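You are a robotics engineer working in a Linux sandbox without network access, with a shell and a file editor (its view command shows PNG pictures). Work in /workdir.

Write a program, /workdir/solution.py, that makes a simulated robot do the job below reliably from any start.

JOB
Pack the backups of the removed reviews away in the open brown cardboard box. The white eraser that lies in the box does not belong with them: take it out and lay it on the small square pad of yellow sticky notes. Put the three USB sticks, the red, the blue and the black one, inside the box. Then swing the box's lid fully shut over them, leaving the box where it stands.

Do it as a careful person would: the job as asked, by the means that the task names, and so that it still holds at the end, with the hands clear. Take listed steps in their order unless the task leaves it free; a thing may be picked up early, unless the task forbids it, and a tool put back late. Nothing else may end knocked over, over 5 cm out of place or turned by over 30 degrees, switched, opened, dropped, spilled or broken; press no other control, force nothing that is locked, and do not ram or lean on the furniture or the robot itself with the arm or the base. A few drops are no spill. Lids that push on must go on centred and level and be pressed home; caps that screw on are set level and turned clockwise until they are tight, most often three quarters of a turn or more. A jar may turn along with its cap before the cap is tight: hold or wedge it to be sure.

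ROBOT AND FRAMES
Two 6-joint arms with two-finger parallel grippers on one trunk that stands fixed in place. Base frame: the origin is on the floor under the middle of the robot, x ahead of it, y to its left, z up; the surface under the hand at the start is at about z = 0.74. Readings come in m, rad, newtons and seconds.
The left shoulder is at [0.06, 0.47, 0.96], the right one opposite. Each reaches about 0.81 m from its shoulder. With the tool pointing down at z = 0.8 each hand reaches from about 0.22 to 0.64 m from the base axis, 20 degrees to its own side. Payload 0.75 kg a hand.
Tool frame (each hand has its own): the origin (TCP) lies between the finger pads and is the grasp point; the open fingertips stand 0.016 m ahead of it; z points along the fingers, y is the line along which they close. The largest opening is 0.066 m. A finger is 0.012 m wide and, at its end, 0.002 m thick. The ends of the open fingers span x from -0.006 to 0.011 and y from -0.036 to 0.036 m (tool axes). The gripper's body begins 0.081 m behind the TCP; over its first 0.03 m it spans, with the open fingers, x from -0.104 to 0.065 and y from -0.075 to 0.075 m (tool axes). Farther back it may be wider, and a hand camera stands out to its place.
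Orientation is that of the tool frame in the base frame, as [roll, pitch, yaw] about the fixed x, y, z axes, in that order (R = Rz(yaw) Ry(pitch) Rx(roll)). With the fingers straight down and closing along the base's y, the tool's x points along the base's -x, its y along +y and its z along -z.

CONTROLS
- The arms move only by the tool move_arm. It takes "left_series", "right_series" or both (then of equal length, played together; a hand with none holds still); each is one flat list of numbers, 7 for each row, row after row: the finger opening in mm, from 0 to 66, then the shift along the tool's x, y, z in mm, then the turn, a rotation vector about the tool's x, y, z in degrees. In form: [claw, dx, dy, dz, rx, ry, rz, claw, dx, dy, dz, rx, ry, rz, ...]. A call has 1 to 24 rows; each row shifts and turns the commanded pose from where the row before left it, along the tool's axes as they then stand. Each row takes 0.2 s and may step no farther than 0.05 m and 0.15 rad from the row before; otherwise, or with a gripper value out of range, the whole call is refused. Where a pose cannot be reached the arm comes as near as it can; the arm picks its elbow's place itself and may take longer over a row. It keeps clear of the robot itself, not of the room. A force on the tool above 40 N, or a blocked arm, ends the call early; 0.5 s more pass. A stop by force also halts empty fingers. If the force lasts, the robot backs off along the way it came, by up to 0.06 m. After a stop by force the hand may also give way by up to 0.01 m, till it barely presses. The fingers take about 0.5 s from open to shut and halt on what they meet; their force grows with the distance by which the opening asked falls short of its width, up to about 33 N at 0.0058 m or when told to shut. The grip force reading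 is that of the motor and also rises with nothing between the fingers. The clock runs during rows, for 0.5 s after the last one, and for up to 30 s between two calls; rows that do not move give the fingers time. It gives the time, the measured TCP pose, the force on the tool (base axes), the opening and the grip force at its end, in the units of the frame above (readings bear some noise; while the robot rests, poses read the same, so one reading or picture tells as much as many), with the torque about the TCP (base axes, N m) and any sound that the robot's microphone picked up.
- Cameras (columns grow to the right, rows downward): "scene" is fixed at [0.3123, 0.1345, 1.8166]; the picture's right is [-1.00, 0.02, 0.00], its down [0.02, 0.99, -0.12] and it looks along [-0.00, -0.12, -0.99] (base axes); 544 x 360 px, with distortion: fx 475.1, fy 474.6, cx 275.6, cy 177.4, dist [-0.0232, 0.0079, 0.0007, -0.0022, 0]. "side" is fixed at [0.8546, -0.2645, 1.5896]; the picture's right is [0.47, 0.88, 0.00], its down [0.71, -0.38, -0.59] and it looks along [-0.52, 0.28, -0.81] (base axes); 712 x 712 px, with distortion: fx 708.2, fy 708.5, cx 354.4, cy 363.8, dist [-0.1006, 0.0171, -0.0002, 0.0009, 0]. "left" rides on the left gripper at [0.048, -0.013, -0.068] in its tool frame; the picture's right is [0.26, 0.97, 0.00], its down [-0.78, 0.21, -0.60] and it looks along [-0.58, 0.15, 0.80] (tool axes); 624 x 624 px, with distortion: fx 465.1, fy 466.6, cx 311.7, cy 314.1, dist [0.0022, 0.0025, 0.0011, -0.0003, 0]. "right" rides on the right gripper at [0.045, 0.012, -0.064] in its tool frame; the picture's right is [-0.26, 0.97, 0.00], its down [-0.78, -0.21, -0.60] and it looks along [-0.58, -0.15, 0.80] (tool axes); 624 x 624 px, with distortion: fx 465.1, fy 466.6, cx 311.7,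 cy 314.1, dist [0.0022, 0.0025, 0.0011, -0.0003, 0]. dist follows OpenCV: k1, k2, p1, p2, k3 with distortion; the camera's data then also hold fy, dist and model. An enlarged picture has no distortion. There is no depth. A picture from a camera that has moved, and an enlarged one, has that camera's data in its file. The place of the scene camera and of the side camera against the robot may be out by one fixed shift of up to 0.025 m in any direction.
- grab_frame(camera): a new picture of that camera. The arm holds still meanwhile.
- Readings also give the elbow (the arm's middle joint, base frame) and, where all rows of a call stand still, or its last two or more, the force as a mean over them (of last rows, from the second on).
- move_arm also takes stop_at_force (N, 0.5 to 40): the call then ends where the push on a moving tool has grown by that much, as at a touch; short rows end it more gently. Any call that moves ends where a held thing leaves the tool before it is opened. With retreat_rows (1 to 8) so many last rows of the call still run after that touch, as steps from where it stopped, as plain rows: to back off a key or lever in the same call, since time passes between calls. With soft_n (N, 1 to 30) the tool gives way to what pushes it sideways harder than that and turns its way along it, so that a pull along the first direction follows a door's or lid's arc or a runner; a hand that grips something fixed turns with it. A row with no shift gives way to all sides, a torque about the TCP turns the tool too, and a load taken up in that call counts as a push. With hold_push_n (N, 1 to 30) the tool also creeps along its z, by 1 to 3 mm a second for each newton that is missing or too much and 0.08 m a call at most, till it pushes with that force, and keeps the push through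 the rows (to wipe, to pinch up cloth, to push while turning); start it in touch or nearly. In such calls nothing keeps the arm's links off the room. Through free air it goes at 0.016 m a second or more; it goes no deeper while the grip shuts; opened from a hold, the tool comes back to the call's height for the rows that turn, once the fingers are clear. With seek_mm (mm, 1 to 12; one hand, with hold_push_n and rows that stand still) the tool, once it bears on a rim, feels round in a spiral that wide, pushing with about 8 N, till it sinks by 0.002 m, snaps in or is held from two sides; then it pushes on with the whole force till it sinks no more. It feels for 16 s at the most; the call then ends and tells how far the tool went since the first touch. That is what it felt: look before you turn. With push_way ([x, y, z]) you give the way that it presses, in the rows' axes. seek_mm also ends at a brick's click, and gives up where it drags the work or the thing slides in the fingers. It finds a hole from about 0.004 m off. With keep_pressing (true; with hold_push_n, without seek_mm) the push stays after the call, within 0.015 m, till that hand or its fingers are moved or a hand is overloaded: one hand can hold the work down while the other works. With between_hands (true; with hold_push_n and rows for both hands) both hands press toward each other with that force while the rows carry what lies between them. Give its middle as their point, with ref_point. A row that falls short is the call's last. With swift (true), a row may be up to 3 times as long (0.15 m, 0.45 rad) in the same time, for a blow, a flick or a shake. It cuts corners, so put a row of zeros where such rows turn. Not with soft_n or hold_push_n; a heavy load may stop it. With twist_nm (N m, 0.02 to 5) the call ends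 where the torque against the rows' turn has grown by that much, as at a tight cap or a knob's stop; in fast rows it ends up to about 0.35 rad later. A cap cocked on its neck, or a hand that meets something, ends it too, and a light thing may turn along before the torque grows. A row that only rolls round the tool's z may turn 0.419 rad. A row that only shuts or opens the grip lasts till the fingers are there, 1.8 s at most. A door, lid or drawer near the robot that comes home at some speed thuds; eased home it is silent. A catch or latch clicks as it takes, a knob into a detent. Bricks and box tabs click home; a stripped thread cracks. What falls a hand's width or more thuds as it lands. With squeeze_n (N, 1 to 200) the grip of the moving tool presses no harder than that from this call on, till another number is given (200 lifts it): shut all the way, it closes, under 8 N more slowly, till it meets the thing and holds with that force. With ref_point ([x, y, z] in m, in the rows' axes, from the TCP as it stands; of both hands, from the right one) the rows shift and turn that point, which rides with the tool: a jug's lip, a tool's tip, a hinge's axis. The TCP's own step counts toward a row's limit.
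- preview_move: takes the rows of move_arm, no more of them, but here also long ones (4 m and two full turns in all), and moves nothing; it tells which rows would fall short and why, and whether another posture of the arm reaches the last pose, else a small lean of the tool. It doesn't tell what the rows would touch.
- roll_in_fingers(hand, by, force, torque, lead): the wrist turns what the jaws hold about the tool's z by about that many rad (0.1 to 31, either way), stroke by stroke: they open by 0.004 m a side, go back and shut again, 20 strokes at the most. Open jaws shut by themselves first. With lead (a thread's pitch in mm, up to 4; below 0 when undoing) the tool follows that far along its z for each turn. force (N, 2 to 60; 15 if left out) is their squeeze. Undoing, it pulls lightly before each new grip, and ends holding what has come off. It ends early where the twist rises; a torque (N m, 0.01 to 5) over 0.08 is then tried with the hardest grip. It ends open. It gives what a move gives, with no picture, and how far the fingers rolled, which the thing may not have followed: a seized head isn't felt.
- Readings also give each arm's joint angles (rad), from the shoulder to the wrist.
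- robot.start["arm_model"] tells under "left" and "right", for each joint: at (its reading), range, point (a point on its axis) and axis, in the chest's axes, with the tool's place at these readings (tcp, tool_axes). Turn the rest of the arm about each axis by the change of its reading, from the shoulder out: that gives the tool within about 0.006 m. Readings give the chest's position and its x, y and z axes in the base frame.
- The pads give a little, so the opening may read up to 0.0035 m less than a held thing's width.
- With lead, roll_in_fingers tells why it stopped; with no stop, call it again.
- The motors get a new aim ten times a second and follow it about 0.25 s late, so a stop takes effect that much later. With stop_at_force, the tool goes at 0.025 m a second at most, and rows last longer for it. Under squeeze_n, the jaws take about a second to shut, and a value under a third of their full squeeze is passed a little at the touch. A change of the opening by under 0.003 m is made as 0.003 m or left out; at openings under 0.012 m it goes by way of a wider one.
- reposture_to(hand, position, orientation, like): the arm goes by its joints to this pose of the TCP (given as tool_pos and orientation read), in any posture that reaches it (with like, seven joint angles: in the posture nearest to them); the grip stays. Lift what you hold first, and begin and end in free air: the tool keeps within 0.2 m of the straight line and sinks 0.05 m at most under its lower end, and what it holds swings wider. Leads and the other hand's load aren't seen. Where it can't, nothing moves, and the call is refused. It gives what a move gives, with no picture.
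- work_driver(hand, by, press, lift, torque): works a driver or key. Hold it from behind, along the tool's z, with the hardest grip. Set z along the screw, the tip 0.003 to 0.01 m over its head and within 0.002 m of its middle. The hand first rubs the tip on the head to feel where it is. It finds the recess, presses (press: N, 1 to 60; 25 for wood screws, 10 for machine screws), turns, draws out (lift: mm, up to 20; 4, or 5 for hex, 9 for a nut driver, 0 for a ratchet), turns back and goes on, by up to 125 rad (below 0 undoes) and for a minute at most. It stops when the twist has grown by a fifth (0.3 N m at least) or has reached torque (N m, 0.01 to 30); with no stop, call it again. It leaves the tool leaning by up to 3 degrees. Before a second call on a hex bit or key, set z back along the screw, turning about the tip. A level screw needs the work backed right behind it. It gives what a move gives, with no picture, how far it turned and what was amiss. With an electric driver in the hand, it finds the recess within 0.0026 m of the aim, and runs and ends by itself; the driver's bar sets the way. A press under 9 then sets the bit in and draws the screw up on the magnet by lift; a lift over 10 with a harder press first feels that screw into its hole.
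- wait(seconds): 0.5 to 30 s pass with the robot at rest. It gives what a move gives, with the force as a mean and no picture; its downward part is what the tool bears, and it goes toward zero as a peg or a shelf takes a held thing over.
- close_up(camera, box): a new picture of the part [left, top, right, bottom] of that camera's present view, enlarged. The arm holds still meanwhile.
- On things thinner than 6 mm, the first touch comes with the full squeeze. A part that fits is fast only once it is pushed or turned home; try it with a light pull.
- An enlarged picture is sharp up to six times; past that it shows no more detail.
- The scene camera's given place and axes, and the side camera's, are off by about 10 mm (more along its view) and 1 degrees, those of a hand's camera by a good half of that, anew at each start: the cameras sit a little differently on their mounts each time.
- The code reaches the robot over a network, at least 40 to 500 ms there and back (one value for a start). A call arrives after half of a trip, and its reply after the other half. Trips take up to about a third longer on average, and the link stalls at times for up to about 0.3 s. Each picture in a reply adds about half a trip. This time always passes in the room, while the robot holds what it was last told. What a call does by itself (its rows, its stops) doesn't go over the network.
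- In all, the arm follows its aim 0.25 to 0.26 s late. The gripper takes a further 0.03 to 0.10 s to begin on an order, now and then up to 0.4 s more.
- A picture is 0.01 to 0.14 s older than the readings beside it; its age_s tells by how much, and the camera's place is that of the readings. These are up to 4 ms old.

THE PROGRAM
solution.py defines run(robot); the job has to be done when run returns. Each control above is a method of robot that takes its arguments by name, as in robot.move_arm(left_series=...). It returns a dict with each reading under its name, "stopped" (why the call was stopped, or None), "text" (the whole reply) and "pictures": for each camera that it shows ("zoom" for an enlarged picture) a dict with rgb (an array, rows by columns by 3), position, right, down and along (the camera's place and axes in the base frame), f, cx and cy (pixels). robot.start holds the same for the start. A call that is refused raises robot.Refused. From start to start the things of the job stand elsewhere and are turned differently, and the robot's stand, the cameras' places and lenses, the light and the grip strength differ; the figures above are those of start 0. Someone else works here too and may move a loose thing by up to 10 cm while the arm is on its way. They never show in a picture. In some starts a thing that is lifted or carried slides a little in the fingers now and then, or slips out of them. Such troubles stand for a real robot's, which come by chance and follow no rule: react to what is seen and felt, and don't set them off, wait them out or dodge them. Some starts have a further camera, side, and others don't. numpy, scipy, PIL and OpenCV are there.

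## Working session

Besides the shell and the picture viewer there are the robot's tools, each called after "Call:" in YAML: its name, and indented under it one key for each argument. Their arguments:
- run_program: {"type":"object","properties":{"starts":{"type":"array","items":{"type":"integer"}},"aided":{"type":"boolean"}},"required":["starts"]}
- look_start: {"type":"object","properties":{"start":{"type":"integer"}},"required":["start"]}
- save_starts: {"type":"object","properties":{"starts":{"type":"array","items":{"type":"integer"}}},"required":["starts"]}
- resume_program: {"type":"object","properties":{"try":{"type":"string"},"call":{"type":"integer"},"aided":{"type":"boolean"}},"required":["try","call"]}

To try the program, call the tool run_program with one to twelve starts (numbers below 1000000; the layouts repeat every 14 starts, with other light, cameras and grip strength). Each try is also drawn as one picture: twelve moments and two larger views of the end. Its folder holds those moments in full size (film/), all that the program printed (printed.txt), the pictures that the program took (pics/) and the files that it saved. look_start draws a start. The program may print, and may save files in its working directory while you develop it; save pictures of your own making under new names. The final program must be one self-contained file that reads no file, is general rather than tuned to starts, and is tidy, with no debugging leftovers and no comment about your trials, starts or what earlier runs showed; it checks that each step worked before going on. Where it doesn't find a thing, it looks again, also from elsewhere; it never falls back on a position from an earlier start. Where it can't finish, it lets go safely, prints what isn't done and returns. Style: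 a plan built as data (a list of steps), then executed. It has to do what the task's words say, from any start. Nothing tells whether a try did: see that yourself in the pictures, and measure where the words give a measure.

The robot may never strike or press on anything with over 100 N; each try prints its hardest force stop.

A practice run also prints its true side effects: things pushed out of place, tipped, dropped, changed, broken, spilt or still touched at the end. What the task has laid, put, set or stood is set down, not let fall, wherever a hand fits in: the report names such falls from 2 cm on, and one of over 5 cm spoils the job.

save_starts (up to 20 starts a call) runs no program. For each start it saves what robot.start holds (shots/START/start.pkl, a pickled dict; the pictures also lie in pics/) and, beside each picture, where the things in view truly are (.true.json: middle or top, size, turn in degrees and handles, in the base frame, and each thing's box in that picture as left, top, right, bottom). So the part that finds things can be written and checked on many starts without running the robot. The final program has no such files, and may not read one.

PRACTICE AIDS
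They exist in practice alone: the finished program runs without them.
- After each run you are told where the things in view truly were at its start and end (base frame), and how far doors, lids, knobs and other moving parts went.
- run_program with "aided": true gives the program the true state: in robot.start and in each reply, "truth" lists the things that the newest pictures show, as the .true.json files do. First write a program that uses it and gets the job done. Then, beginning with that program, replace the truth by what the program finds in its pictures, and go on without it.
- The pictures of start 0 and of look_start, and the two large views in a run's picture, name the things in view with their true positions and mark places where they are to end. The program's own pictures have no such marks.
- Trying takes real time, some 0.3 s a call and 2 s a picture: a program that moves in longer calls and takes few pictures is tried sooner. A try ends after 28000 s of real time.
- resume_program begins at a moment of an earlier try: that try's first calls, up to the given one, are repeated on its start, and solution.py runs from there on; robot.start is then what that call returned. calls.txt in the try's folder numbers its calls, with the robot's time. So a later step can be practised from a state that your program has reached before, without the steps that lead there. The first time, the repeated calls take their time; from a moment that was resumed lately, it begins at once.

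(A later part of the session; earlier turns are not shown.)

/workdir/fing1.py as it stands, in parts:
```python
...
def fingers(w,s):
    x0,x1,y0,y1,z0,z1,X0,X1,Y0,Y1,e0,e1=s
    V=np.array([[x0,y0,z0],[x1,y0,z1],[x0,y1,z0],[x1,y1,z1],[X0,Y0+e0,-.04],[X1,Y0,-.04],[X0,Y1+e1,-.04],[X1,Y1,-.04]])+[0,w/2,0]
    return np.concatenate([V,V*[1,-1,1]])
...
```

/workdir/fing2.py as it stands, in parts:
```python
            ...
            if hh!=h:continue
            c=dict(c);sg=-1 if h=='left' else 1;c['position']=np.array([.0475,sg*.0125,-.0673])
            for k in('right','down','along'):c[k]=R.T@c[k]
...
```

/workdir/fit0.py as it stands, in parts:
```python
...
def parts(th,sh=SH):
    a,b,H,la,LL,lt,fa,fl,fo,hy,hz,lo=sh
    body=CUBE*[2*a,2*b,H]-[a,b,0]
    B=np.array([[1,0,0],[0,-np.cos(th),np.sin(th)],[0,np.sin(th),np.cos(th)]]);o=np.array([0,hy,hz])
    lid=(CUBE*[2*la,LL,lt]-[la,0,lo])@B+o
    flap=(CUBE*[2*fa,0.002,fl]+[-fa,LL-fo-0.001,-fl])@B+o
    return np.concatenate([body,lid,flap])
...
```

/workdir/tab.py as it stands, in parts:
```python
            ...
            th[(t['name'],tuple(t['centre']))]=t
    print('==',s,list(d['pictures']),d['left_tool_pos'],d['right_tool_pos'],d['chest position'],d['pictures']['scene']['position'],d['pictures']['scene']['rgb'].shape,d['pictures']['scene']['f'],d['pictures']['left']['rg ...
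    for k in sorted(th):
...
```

View /workdir/v/a.png

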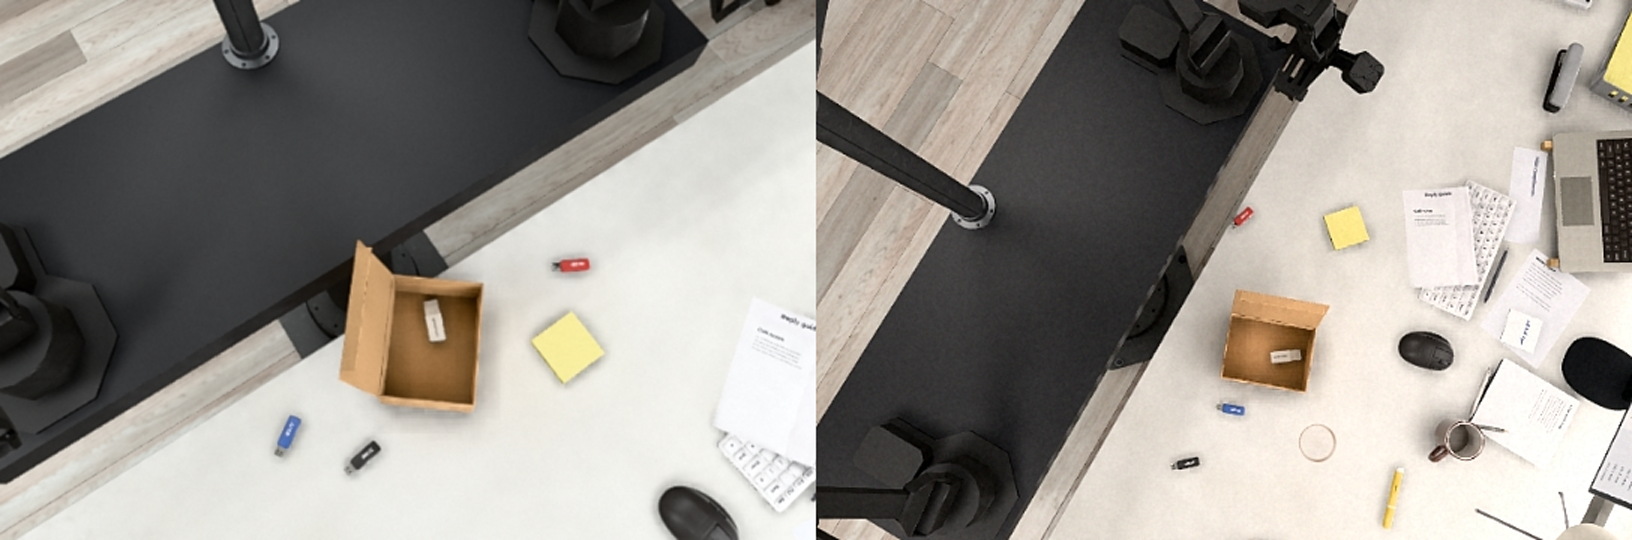

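```bash
cd /workdir; cat > src/10_core.py <<'E'
"""Clear the eraser out of the cardboard box, pack the three USB sticks and shut the lid.

The outlines of the box and the small things are fitted in the pictures.  One filter
keeps their places together with the errors of the arms and the cameras, so every
picture also calibrates the robot.  Grips, set-downs and paths are chosen by their
clearance, and the job itself is the list of steps in PLAN at the end of the file.
"""
import itertools

import cv2
import numpy as np
from scipy.spatial.transform import Rotation

# ---------------------------------------------------------------- sizes (m, rad)

DESK = 0.74
HANDS = ("left", "right")
STICKS = ("red stick", "blue stick", "black stick")
SIZE = {"eraser": (0.062, 0.022, 0.012), "pad": (0.076, 0.076, 0.010), "box": (0.172, 0.130, 0.074),
        **{name: (0.044, 0.018, 0.009) for name in STICKS}}
PLUG = 0.014                              # a stick's plug stands out this far from its coloured body
WALL, FLOOR = 0.003, 0.004                # thickness of the box's walls and floor
HINGE = np.array([0.0, 0.0665, 0.077])    # in the box's frame, whose x runs along the hinge
LID = ((-0.086, -0.134, -0.002), (0.086, 0.0, 0.0))         # corners, in the frame of the hinge
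FLAP = ((-0.0763, -0.132, -0.019), (0.0763, -0.130, 0.0))
LID_OPEN = np.radians(105)
TIP = np.array([0.004, 0.0, 0.016])       # midway between the fingertips, in the tool frame
UP = np.array([0.0, 0.0, 1.0])


class Failed(Exception):
    """A step did not work; the text says what was seen or felt."""


# ---------------------------------------------------------------- geometry

def turn(vector):
    """Rotation matrices for rotation vectors."""
    vector = np.asarray(vector, float)
    return cv2.Rodrigues(vector)[0] if vector.ndim == 1 else Rotation.from_rotvec(vector).as_matrix()


def about(axis, angle):
    """Rotation matrices about the coordinate axis 0, 1 or 2."""
    matrix = np.zeros(np.shape(angle) + (3, 3))
    i, j = (axis + 1) % 3, (axis + 2) % 3
    matrix[..., axis, axis] = 1
    matrix[..., i, i] = matrix[..., j, j] = np.cos(angle)
    matrix[..., j, i] = np.sin(angle)
    matrix[..., i, j] = -np.sin(angle)
    return matrix


def pose(position=(0, 0, 0), rotation=np.eye(3)):
    """4 x 4 poses from positions and rotation matrices."""
    position = np.asarray(position, float)
    out = np.zeros(np.broadcast_shapes(position.shape[:-1], rotation.shape[:-2]) + (4, 4))
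    out[..., :3, :3], out[..., :3, 3], out[..., 3, 3] = rotation, position, 1
    return out


def shift(six):
    """The pose for a shift and a rotation vector."""
    return pose(six[:3], turn(six[3:]))


def moved(frame, offset):
    """The poses, shifted along the base's axes."""
    return pose(frame[..., :3, 3] + offset, frame[..., :3, :3])


def inverse(frame):
    back = np.swapaxes(frame[..., :3, :3], -1, -2)
    return pose(-(back @ frame[..., :3, 3:])[..., 0], back)


def apply(frame, points):
    return np.asarray(points) @ np.swapaxes(frame[..., :3, :3], -1, -2) + frame[..., None, :3, 3]


def length(vectors):
    return np.linalg.norm(vectors, axis=-1)


def rotation_vector(matrix):
    return Rotation.from_matrix(matrix).as_rotvec()


def wrap(angle, period=2 * np.pi):
    return (angle + period / 2) % period - period / 2


def cuboid(low, high):
    return np.array(list(itertools.product(*zip(low, high))), float)


def upright(size):
    """The lowest and highest corner of a cuboid that stands on its frame's origin."""
    return (-size[0] / 2, -size[1] / 2, 0.0), (size[0] / 2, size[1] / 2, size[2])


def lid_frame(angle):
    """The hinge's frame in that of the box, with the lid so far open."""
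    return pose(HINGE, about(0, -np.asarray(angle)))


def finger_corners(opening):
    """The eight corners of the tapering end of each finger, in the tool frame."""
    one = np.vstack([cuboid((-0.0012, 0.0002), (0.0088, 0.0017)), cuboid((-0.0212, 0.006), (0.020, 0.026))])
    one = np.c_[one + (0, opening / 2), np.repeat([TIP[2], -0.04], 4)]
    return np.vstack([one, one * (1, -1, 1)])


class Chain:
    """Kinematics of one arm, in closed form.  Angles count about the base's own senses."""

    def __init__(self, start, hand):
        model = start["arm_model"][hand]
        points = np.array(model["point"])
        upper, fore = points[3] - points[1], points[5] - points[3]
        self.shoulder = points[1] + start["chest position"]
        self.upper, self.fore, self.palm = length(upper), length(fore), length(model["tcp"] - points[5])
        self.reach = self.upper + self.fore
        crank = np.arccos(upper[2] / self.upper) - model["at"][1]
        limits = np.delete(model["range"], 2, axis=0) + np.array([0, crank, -crank, 0, 0, 0])[:, None]
        self.low, self.high = limits[:, 0] + 0.2, limits[:, 1] - 0.2

    def wrist(self, tool):
        """From the shoulder to the wrist."""
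        return tool[..., :3, 3] - self.palm * tool[..., :3, 2] - self.shoulder

    def solve(self, tool):
        """Joint angles for tool poses, elbow up."""
        wrist = self.wrist(tool)
        span = np.clip(length(wrist), 0.05, self.reach - 1e-5)
        azimuth = np.arctan2(wrist[..., 1], wrist[..., 0])
        slope = np.arctan2(length(wrist[..., :2]), wrist[..., 2])
        rise = np.arccos((self.upper ** 2 + span ** 2 - self.fore ** 2) / (2 * self.upper * span))
        drop = np.arccos((self.fore ** 2 + span ** 2 - self.upper ** 2) / (2 * self.fore * span))
        m = np.swapaxes(about(2, azimuth) @ about(1, slope + drop), -1, -2) @ tool[..., :3, :3]
        return np.stack([azimuth, slope - rise, rise + drop, np.arctan2(m[..., 1, 2], m[..., 0, 2]),
                         np.arccos(np.clip(m[..., 2, 2], -1, 1)), np.arctan2(m[..., 2, 1], -m[..., 2, 0])], -1)

    def links(self, q):
        """Poses of the forearm and the wrist link, both at the wrist's middle, and of the tool."""
        upper = about(2, q[..., 0]) @ about(1, q[..., 1])
        fore = upper @ about(1, q[..., 2]) @ about(2, q[..., 3])
        palm = fore @ about(1, q[..., 4])
        wrist = self.shoulder + self.upper * upper[..., 2] + self.fore * fore[..., 2]
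        return pose(wrist, fore), pose(wrist, palm), pose(wrist + self.palm * palm[..., 2], palm @ about(2, q[..., 5]))

    def tool(self, q):
        return self.links(q)[2]

    def strain(self, q):
        """How far the angles lie outside the range in which the arm works well; 0 inside it."""
        low = np.maximum(self.low, (-1.9, -1.0, 0.30, -1.5, 0.35, -np.pi))
        high = np.minimum(self.high, (1.9, np.pi, 2.6, 1.5, np.pi, np.pi))
        return (np.maximum(low - q, 0) + np.maximum(q - high, 0)).sum(-1)

E
cat > src/20_vision.py <<'E'

# ---------------------------------------------------------------- pictures

def desk_colour(rgb):
    """The colour of the white desk: that of the bright, nearly grey pixels."""
    pixels = rgb[::4, ::4].reshape(-1, 3) + 4.0
    level = pixels.mean(1)
    greyish = (level > np.percentile(level, 60)) & (pixels.max(1) < 1.35 * pixels.min(1))
    return np.median(pixels[greyish] if greyish.sum() > 50 else pixels, axis=0)


class View:
    """One picture: the pose that its camera reports, its lens and its colours."""

    def __init__(self, camera, picture, cast=None):
        self.camera = camera
        axes = np.stack([picture["right"], picture["down"], picture["along"]], 1)
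        self.read = pose(picture["position"], Rotation.from_matrix(axes).as_matrix())
        focal = picture["f"], picture.get("fy", picture["f"])
        self.lens = np.array([[focal[0], 0, picture["cx"]], [0, focal[1], picture["cy"]], [0, 0, 1]])
        self.dist = np.array(picture.get("dist", np.zeros(5)), float)
        white = desk_colour(picture["rgb"])
        self.cast = white / white.mean() if cast is None else cast
        image = (cv2.GaussianBlur(picture["rgb"], (0, 0), 0.6) + np.float32(4)) / np.float32(self.cast)
        self.image = image / np.float32(max(np.percentile(image[::4, ::4].mean(2), 85), 150))
        self.size = np.array(image.shape[1::-1])
        self.hidden = np.zeros(image.shape[:2], np.uint8)
        self.evidence_cache = {}

    def project(self, points):
        """Pixels of points given in the camera's frame."""
        x, y = np.moveaxis(points[..., :2] / np.maximum(points[..., 2:], 0.005), -1, 0)
        k1, k2, p1, p2 = self.dist[:4]
        r2 = x * x + y * y
        near = r2 < 1.5
        gain = 1 + near * (k1 * r2 + k2 * r2 * r2)
        u = x * gain + near * (2 * p1 * x * y + p2 * (r2 + 2 * x * x))
        v = y * gain + near * (p1 * (r2 + 2 * y * y) + 2 * p2 * x * y)
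        return np.stack([u, v], -1) * self.lens.diagonal()[:2] + self.lens[:2, 2]

    def on_level(self, camera, pixels, height):
        """Where the rays through the pixels meet a level plane."""
        rays = cv2.undistortPoints(np.asarray(pixels, float).reshape(-1, 1, 2), self.lens, self.dist)[:, 0]
        rays = np.c_[rays, np.ones(len(rays))] @ camera[:3, :3].T
        return camera[:3, 3] + rays * (height - camera[2, 3]) / np.minimum(rays[:, 2:], -1e-3)

    def paint(self, corners, scale=1.0):
        """A mask of the convex parts, eight corner pixels each."""
        mask = np.zeros(np.int32(self.size[::-1] * scale), np.uint8)
        for part in np.clip(corners * scale, -3e4, 3e4).reshape(-1, 8, 2):
            cv2.fillConvexPoly(mask, cv2.convexHull(np.int32(part * 16)), 1, shift=4)
        return mask

    def evidence(self, name):
        """For each pixel: 1 where it has the thing's colour, -1 where not, 0 where it cannot be told."""
        if name not in self.evidence_cache:
            red, green, blue = np.moveaxis(self.image, 2, 0)
            warm, gold, level = np.log(red / green), np.log(green / blue), (red + green + blue) / 3
            brown = np.minimum(np.minimum((warm - 0.12) / 0.07, (gold - 0.17) / 0.09), (gold - 0.55 * warm) / 0.05)
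            tests = {
                "box": lambda: [brown],
                "pad": lambda: [(gold - 0.17) / 0.08, (0.14 + 0.05 * gold - warm) / 0.04, (level - 0.35) / 0.1],
                "eraser": lambda: [(0.24 - gold) / 0.08, (gold + 0.15) / 0.05, (0.3 - warm) / 0.1, (level - 0.24) / 0.08],
                "red stick": lambda: [(warm - 0.33) / 0.15, (0.55 * warm - gold) / 0.08],
                "blue stick": lambda: [(-gold - 0.16) / 0.08, (0.05 - warm) / 0.08],
                "black stick": lambda: [(0.48 - level) / 0.12, (0.26 - gold) / 0.08, (gold + 0.2) / 0.08, (0.3 - warm) / 0.1],
                "fingers": lambda: [(0.45 - level) / 0.2, np.maximum(-brown, (0.22 - level) / 0.05)],
            }
            found = np.clip(np.min(tests[name](), axis=0), -1, 1)
            if name == "box":
                found[(level < 0.15) | ((level < 0.42) & (found < 0))] = 0
            self.evidence_cache[name] = found
        return np.float32(self.evidence_cache[name] * (self.hidden == 0))


def outline(corners):
    """Points along the outline of a union of convex parts: their edges' ends, shares of the way, normals."""
    hulls = [cv2.convexHull(np.float32(corners[k:k + 8]), returnPoints=False)[:, 0] + k
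             for k in range(0, len(corners), 8)]
    spacing = np.clip(np.ptp(corners, axis=0).max() / 25, 1.5, 8)
    rows = []
    for hull in hulls:
        others = [np.float32(corners[other]) for other in hulls if other is not hull]
        for i, j in zip(hull, np.roll(hull, -1)):
            edge = corners[j] - corners[i]
            count = int(min(length(edge) / spacing, 80))
            normal = np.array([edge[1], -edge[0]]) / max(length(edge), 1e-6)
            normal *= np.sign(normal @ (corners[i] - corners[hull].mean(0)))
            for share in (np.arange(count) + 0.5) / max(count, 1):
                outside = tuple(corners[i] + share * edge + 2 * normal)
                if all(cv2.pointPolygonTest(other, outside, False) < 0 for other in others):
                    rows.append((i, j, share, *normal))
    rows = np.array(rows).reshape(-1, 5)
    return rows[:, :2].astype(int), rows[:, 2:3], rows[:, 3:]


def match_edges(view, evidence, corners, span):
    """Seeks the thing's edge across its expected outline, up to span pixels to either side."""
    ends, share, normal = outline(corners)
    if not len(ends):
        return ends, normal, normal

    def across(image, points, steps):
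        grid = np.float32(points[:, None] + steps[:, None] * normal[:, None])
        return cv2.remap(image, grid[..., 0], grid[..., 1], cv2.INTER_LINEAR, borderValue=0)

    points = corners[ends[:, 0]] * (1 - share) + corners[ends[:, 1]] * share
    width = int(np.clip(span // 3, 3, 8))
    steps = np.arange(-span, span + 1.0)
    sums = np.cumsum(across(evidence, points, np.arange(-span - width - 1, span + width + 1.0)), axis=1)
    inside = (sums[:, width:-width - 1] - sums[:, :-2 * width - 1]) / width
    outside = (sums[:, width + 1:-width] - sums[:, 2 * width + 1:]) / width
    score = (inside + outside) * (inside > 0.35) * (outside > 0.35) * (1 - 0.3 * (steps / span) ** 2)
    points = points + normal * steps[score.argmax(1), None]
    profile = across(view.image, points, np.arange(-3.0, 4))
    contrast = profile[:, 0] - profile[:, -1]
    inner = np.einsum("nkc,nc->nk", profile - profile[:, -1:], contrast) / ((contrast ** 2).sum(1, keepdims=True) + 1e-6)
    points += normal * (np.clip(inner, 0, 1).sum(1, keepdims=True) - 3.5)
    good = (score.max(1) > 0.8) & (points > 4).all(1) & (points < view.size - 5).all(1)
    return ends[good], points[good], normal[good]


def edge_errors(corners, matches):
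    """How many pixels the model's edges lie outside the matched ones."""
    ends, points, normal = matches
    edge = corners[ends[:, 1]] - corners[ends[:, 0]]
    across = edge[:, ::-1] * (1, -1) / length(edge)[:, None]
    return ((corners[ends[:, 0]] - points) * across).sum(1) * np.sign((across * normal).sum(1))


def fit_outline(view, evidence, draw, mean, cov, first, span):
    """Finds the parameters for which draw() gives the outline in the picture.

    They have the prior mean and cov, and the search begins at the corner pixels first.
    Returns them, their covariance, the number of edge points that fit and the update's chi-square.
    """
    root = np.linalg.cholesky(cov + 1e-12 * np.eye(len(mean)))
    z, corners = np.zeros(len(mean)), first
    spans = [span]
    while spans[-1] > 4:
        spans.append(max(int(spans[-1] * 0.6), 4))
    for span in spans + [4]:
        matches = match_edges(view, evidence, corners, span)
        if len(matches[0]) < 8:
            return mean, cov, 0, 0.0
        corners = draw(mean + root @ z)
        slopes = [(draw(mean + root @ (z + 1e-3 * e)) - corners) / 1e-3 for e in np.eye(len(z))]
        errors = edge_errors(corners, matches)
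        jacobian = np.stack([edge_errors(corners + 1e-3 * s, matches) - errors for s in slopes], 1) / 1e-3
        scale, step = span / 5, np.zeros(len(z))
        noise = scale * max(1.0, len(errors) / 30) ** 0.5
        weight = np.ones(len(errors))
        for _ in range(8):
            information = jacobian.T @ (jacobian * weight[:, None]) / noise ** 2 + np.eye(len(z))
            step = -np.linalg.solve(information, jacobian.T @ (weight * errors) / noise ** 2 + z)
            weight = 1 / (1 + ((errors + jacobian @ step) / scale) ** 2)
        z = z + step
        corners = draw(mean + root @ z)
    fitting = int((np.abs(edge_errors(corners, matches)) < 1.5).sum())
    return mean + root @ z, root @ np.linalg.inv(information) @ root.T, fitting, float(z @ z)


def best_shift(view, evidence, corners, span):
    """The shift of at most span pixels at which the parts cover the most evidence, and that amount."""
    scale = 0.25 if np.ptp(corners, axis=0).max() > 150 else 0.5
    mask = np.float32(view.paint(corners, scale))
    small = cv2.resize(evidence, mask.shape[::-1], interpolation=cv2.INTER_AREA)
    pad = int(span * scale)
    cover = cv2.matchTemplate(np.pad(small, pad), mask, cv2.TM_CCORR)
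    _, amount, _, place = cv2.minMaxLoc(cover)
    return (np.array(place) - pad) / scale, amount / scale ** 2

E
cat > src/30_world.py <<'E'

# ---------------------------------------------------------------- what is known

# Standard deviations of: joint offsets, the shift and turn of the arm's foot, those of the hand.
ARM_ERROR = np.r_[0.02, 0.015, 0.02, 0.04, 0.045, 0.05, [0.005] * 3, [0.006] * 3, [0.008] * 3, [0.005] * 3]
FIXED_CAMERA_ERROR = np.r_[0.015, 0.015, 0.02, [0.018] * 3]
MOUNT_ERROR = np.r_[[0.005] * 3, [0.006] * 3]
PICTURE_ERROR = np.r_[[0.0005] * 3, [0.002] * 3]


class World:
    """A Kalman filter over the errors of arms and cameras and the places of the things.

    A thing's state is x, y, yaw and, for the box, the lid's angle, else the height of its foot.
    """

    def __init__(self, start):
        self.mean, self.cov, self.slots = np.zeros(0), np.zeros((0, 0)), {}
        self.chain = {hand: Chain(start, hand) for hand in HANDS}
        self.fixed = [camera for camera in ("scene", "side") if camera in start["pictures"]]
        self.cast, self.read_mount, self.mount = {}, {}, {}
        for camera, picture in start["pictures"].items():
            view = View(camera, picture)
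            self.cast[camera] = view.cast
            if camera in HANDS:
                self.read_mount[camera] = self.mount[camera] = inverse(read_tool(start, camera)) @ view.read
                self.begin(camera, np.zeros(18), ARM_ERROR)
            else:
                self.begin(camera, np.zeros(6), FIXED_CAMERA_ERROR)

    def begin(self, name, mean, sigma):
        """Starts the estimate of something afresh."""
        if name not in self.slots:
            self.slots[name] = len(self.mean) + np.arange(len(mean))
            self.mean, self.cov = np.r_[self.mean, mean], np.pad(self.cov, (0, len(mean)))
        slot = self.slots[name]
        self.mean[slot], self.cov[slot, :], self.cov[:, slot] = mean, 0, 0
        self.loosen(name, sigma)

    def loosen(self, name, sigma):
        self.cov[self.slots[name], self.slots[name]] += np.square(sigma)

    def forget(self, name):
        self.slots.pop(name, None)

    def __contains__(self, name):
        return name in self.slots

    def __getitem__(self, name):
        return self.mean[self.slots[name]].copy()

    def frame(self, name, state=None):
        """The pose of a thing's foot."""
        x, y, yaw, last = self[name] if state is None else state
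        return pose((x, y, DESK if name == "box" else DESK + last), about(2, yaw))

    def corners(self, name, state=None):
        """The corners of a thing's convex parts."""
        state = self[name] if state is None else state
        points = cuboid(*upright(SIZE[name]))
        if name == "box":
            points = np.vstack([points, apply(lid_frame(state[3]), np.vstack([cuboid(*LID), cuboid(*FLAP)]))])
        return apply(self.frame(name, state), points)

    def in_box(self, point, margin=0.0):
        local = apply(inverse(self.frame("box")), [(*point[:2], DESK)])[0]
        return bool((np.abs(local[:2]) < np.array(SIZE["box"][:2]) / 2 - margin).all())

    def true_tool(self, hand, read, error=None):
        """Where the tool truly is when it reads so."""
        chain, error = self.chain[hand], self[hand] if error is None else error
        foot = pose(chain.shoulder) @ shift(error[6:12]) @ pose(-chain.shoulder)
        q = chain.solve(read)
        plain, offset = chain.tool(np.stack([q, q + error[:6]]))
        return foot @ offset @ inverse(plain) @ read @ shift(error[12:])

    def read_for(self, hand, tool):
        """The readings at which the tool truly has these poses."""
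        chain, error = self.chain[hand], self[hand]
        foot = pose(chain.shoulder) @ shift(error[6:12]) @ pose(-chain.shoulder)
        return chain.tool(self.joints(hand, tool) - error[:6])

    def joints(self, hand, tool):
        """The true joint angles for true tool poses."""
        chain, error = self.chain[hand], self[hand]
        foot = pose(chain.shoulder) @ shift(error[6:12]) @ pose(-chain.shoulder)
        return chain.solve(inverse(foot) @ tool @ inverse(shift(error[12:])))

    def links(self, hand, q):
        """True poses of forearm, wrist link and tool for true joint angles."""
        chain, error = self.chain[hand], self[hand]
        foot = pose(chain.shoulder) @ shift(error[6:12]) @ pose(-chain.shoulder)
        return [foot @ link for link in chain.links(q)[:2]] + [foot @ chain.tool(q) @ shift(error[12:])]

    def camera(self, view, error=None):
        """The true pose of the camera that took a picture."""
        name = view.camera
        if name in HANDS:
            return self.true_tool(name, view.read @ inverse(self.read_mount[name]), error) @ self.mount[name]
        return view.read @ shift(self[name] if error is None else error)

    def pixels(self, view, points):
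        return view.project(apply(inverse(self.camera(view)), points))

    def fit_mount(self, view, opening):
        """Finds where a hand's camera sits from the outline of the fingers.  Tells whether it did."""
        def draw(error):
            return view.project(apply(inverse(self.read_mount[view.camera] @ shift(error)), finger_corners(opening)))

        evidence, first = view.evidence("fingers"), draw(np.zeros(6))
        first = first + best_shift(view, evidence, first, 80)[0]
        error, _, fitting, _ = fit_outline(view, evidence, draw, np.zeros(6), np.diag(MOUNT_ERROR ** 2), first, 40)
        if fitting >= 60:
            self.mount[view.camera] = self.read_mount[view.camera] @ shift(error)
        return fitting >= 60

    def fuse(self, view, name, first=None, span=12, least=12):
        """Fits a thing's outline in a picture and takes it in.  Tells whether it fitted the estimate."""
        slots = np.r_[self.slots[view.camera], self.slots[name]]
        count = len(self.slots[view.camera])
        lookup = {}

        def draw(x):
            key = x[:count].tobytes()
            if key not in lookup:
                lookup[key] = self.camera(view, x[:count])
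            return view.project(apply(inverse(lookup[key] @ shift(x[-6:])), self.corners(name, x[count:-6])))

        mean, prior = np.r_[self.mean[slots], np.zeros(6)], self.cov[np.ix_(slots, slots)]
        cov = np.diag(np.r_[np.zeros(len(slots)), PICTURE_ERROR ** 2])
        cov[:-6, :-6] = prior
        first = draw(mean) if first is None else first
        fitted, cov, fitting, chi_square = fit_outline(view, view.evidence(name), draw, mean, cov, first, span)
        self.last_fit = fitting, chi_square
        if fitting < least or chi_square > 40:
            return False
        gain = np.linalg.solve(prior + 1e-12 * np.eye(len(slots)), self.cov[slots]).T
        self.mean += gain @ (fitted - mean)[:-6]
        self.cov -= gain @ (prior - cov[:-6, :-6]) @ gain.T
        self.cov = (self.cov + self.cov.T) / 2
        return True


def read_tool(reply, hand):
    return pose(reply[hand + "_tool_pos"], Rotation.from_euler("xyz", reply[hand + "_orientation"]).as_matrix())

E
cat > t2.py <<'E'
import pickle,sys,time
exec(''.join(open('src/'+f).read() for f in('10_core.py','20_vision.py','30_world.py')))
np.set_printoptions(precision=1,suppress=True,linewidth=170)
CF=pickle.load(open('camfit.pkl','rb'))
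for s in(0,5,7):
    run=f'runs/005_start{s}';st=pickle.load(open(f'shots/{s}/start.pkl','rb'));T,out=pickle.load(open(run+'/cal.pkl','rb'))
    W=World(st);b=[t for t in T if t['name']=='cardboard box'][0]
    for h in HANDS:print(W.fit_mount(View(h,st['pictures'][h]),0.066),W.mount[h][:3,3]*1000)
    W.begin('box',[*b['centre'][:2],np.radians(b['yaw']),LID_OPEN],[1e-4,1e-4,1e-4,.05])
    cf=[c for c in CF if c[0]==run]
    for k in(0,5,10,15,16,21,26,31,2,7,12,18,23,28):
        o=out[k+1];v=View(o['h'],o['pic'],W.cast[o['h']]);t=time.time()
        v.hidden=cv2.dilate(v.paint(v.project(apply(inverse(W.mount[o['h']]),finger_corners(.066)))),np.ones((7,7),'u1'))
        first=W.pixels(v,W.corners('box'));sh,_=best_shift(v,v.evidence('box'),first,120)
        C0=W.camera(v);ok=W.fuse(v,'box',first+sh,30);C=W.camera(v);d=cf[k][3]
        print(s,o['h'],ok,W.last_fit[0],round(W.last_fit[1]),sh,'before',(C0[:3,3]-o['pic']['position']-d[:3])*1000,'after',(C[:3,3]-o['pic']['position']-d[:3])*1000,np.degrees(W['box'][3]).round(1),round(time.time()-t,2))
E
python3 t2.py
```

```text
True [ 44.8 -14.4 -70.7]
True [ 57.1  19.1 -79.2]
0 left True 114 1 [12.  0.] before [-3.7 -1.  -0.5] after [-0.8 -0.2 -1. ] 104.7 0.06
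0 left True 119 2 [0. 0.] before [-2.4  0.6 -1.4] after [ 0.5 -1.  -0.5] 104.8 0.05
0 left True 133 0 [0. 0.] before [ 0.9 -1.1 -1.1] after [ 1.5 -0.4 -1.3] 104.9 0.05
0 left True 179 1 [ 0. -4.] before [ 2.8 -1.8  0.8] after [ 2.3 -0.5  0.8] 104.8 0.06
0 right True 119 1 [-24.  16.] before [-1.7  2.8 -2.8] after [ 1.4 -0.7 -1.8] 104.8 0.05
0 right True 114 1 [-8. -4.] before [ 3.5 -2.4 -3.2] after [ 1.6 -0.4 -2.5] 104.9 0.05
0 right True 103 0 [-4.  0.] before [ 1.4 -1.6 -2.2] after [ 1.3 -1.4 -2.3] 104.9 0.05
0 right True 116 0 [0. 0.] before [ 0.5  1.2 -2.2] after [ 1.   0.8 -1.7] 104.9 0.05
0 left True 101 1 [ 0. -4.] before [ 1.2  0.2 -0.5] after [ 1.4  0.2 -0.5] 104.9 0.06
0 left True 124 0 [0. 0.] before [ 2.5 -1.3 -1.2] after [ 2.4 -1.1 -1.4] 105.0 0.05
0 left True 123 1 [0. 0.] before [ 0.8  0.3 -2.2] after [ 0.9  0.2 -2. ] 105.0 0.05
0 right True 101 0 [-4.  0.] before [-2.7 -2.4 -3.2] after [-2.7 -2.1 -3.2] 105.0 0.05
0 right True 132 1 [-4.  0.] before [ 2.3 -0.6 -1.8] after [ 2.7 -0.6 -1.7] 105.1 0.06
0 right True 127 0 [0. 0.] before [ 2.3 -0.6 -1.4] after [ 2.5 -0.6 -1.2] 105.1 0.05
True [ 52.5 -11.8 -75. ]
True [ 40.6  11.3 -69.6]
5 left True 141 3 [-8. 20.] before [ 6.3  8.8 -4.4] after [-2.4  3.8  0.7] 106.0 0.06
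5 left True 136 3 [12. 16.] before [ 5.9 -2.3  3. ] after [-0.3  2.3 -1.9] 105.7 0.06
5 left True 120 1 [0. 0.] before [-1.8  1.7 -0.5] after [-1.1  2.4 -0.1] 105.7 0.06
5 left True 96 1 [0. 0.] before [1.2 5.3 3.2] after [0.8 4.6 2.8] 105.6 0.05
5 right True 139 4 [4. 8.] before [ 3.2 -9.  -5.7] after [-2.6  1.7  0.3] 105.6 0.06
5 right True 123 2 [-8.  0.] before [1.2 5.2 0.9] after [-0.3  2.6 -0.1] 105.6 0.05
5 right True 139 1 [-4.  0.] before [ 0.9  1.2 -0.5] after [0.2 2.4 0.2] 105.5 0.05
5 right True 119 2 [0. 0.] before [-0.3  0.6  0.5] after [-0.2  1.6  0.6] 105.5 0.05
5 left True 132 1 [0. 0.] before [-0.5  1.1 -0.2] after [-0.6  1.6 -0.5] 105.4 0.06
5 left True 124 0 [0. 0.] before [-0.1  1.5 -1.5] after [-0.3  1.5 -1.6] 105.4 0.05
5 left True 110 1 [-4. -4.] before [-0.8  1.3 -1. ] after [-0.6  1.4 -0.7] 105.4 0.06
5 right True 148 0 [-4.  0.] before [-0.2  0.1 -1.4] after [-0.3  0.  -1. ] 105.4 0.06
5 right True 149 0 [0. 0.] before [-0.5  2.1 -0. ] after [-0.4  2.3  0.1] 105.4 0.06
5 right True 123 1 [0. 0.] before [-0.1  1.4  0.5] after [-0.1  1.6  0.6] 105.4 0.05
True [ 46.2  -8.2 -64.8]
True [ 47.2  15.  -63.4]
7 left True 82 4 [12.  8.] before [-1.3  0.7 -4.2] after [-2.1 -3.8  0.4] 104.7 0.05
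7 left True 96 1 [0. 8.] before [0.2 1.9 0.9] after [ 1.5  3.4 -0.1] 105.4 0.06
7 left True 130 3 [0. 0.] before [-1.3 -0.6 -1.4] after [-1.4 -2.2  0.1] 105.4 0.05
7 left True 93 2 [ 0. -4.] before [ 0.4 -3.6  0.9] after [ 0.6 -2.6  0.8] 105.5 0.06
7 right True 110 4 [-40. -36.] before [-7.1 12.6  2. ] after [-2.1 -1.1  0.1] 105.4 0.05
7 right True 102 1 [8. 4.] before [-11.    0.3  -2.3] after [-1.7 -2.4 -2.4] 105.4 0.05
7 right True 126 1 [0. 0.] before [-2.5 -2.  -0.1] after [-1.7 -0.9 -0.1] 105.4 0.06
7 right True 103 4 [-4.  0.] before [-3.1 -2.3 -0. ] after [-2.  -2.3 -0. ] 105.3 0.06
7 left True 133 1 [0. 0.] before [-1.  -0.4  0.1] after [-1.5 -0.7  0. ] 105.3 0.06
7 left True 149 0 [-4.  0.] before [-0.2 -1.6 -0.4] after [-0.1 -1.6 -0.5] 105.3 0.06
7 left True 130 1 [-4.  0.] before [-0.6 -1.2 -0. ] after [-0.4 -1.9  0.3] 105.3 0.06
7 right True 91 1 [0. 0.] before [-3.4 -0.9 -1.6] after [-3.2 -1.1 -1.7] 105.3 0.05
7 right True 97 1 [ 0. -4.] before [-0.1 -1.4 -0.3] after [-0.5 -1.4 -0.4] 105.3 0.06
7 right True 105 0 [0. 0.] before [-0.9 -0.8  1.4] after [-0.6 -0.7  1.4] 105.3 0.06
```

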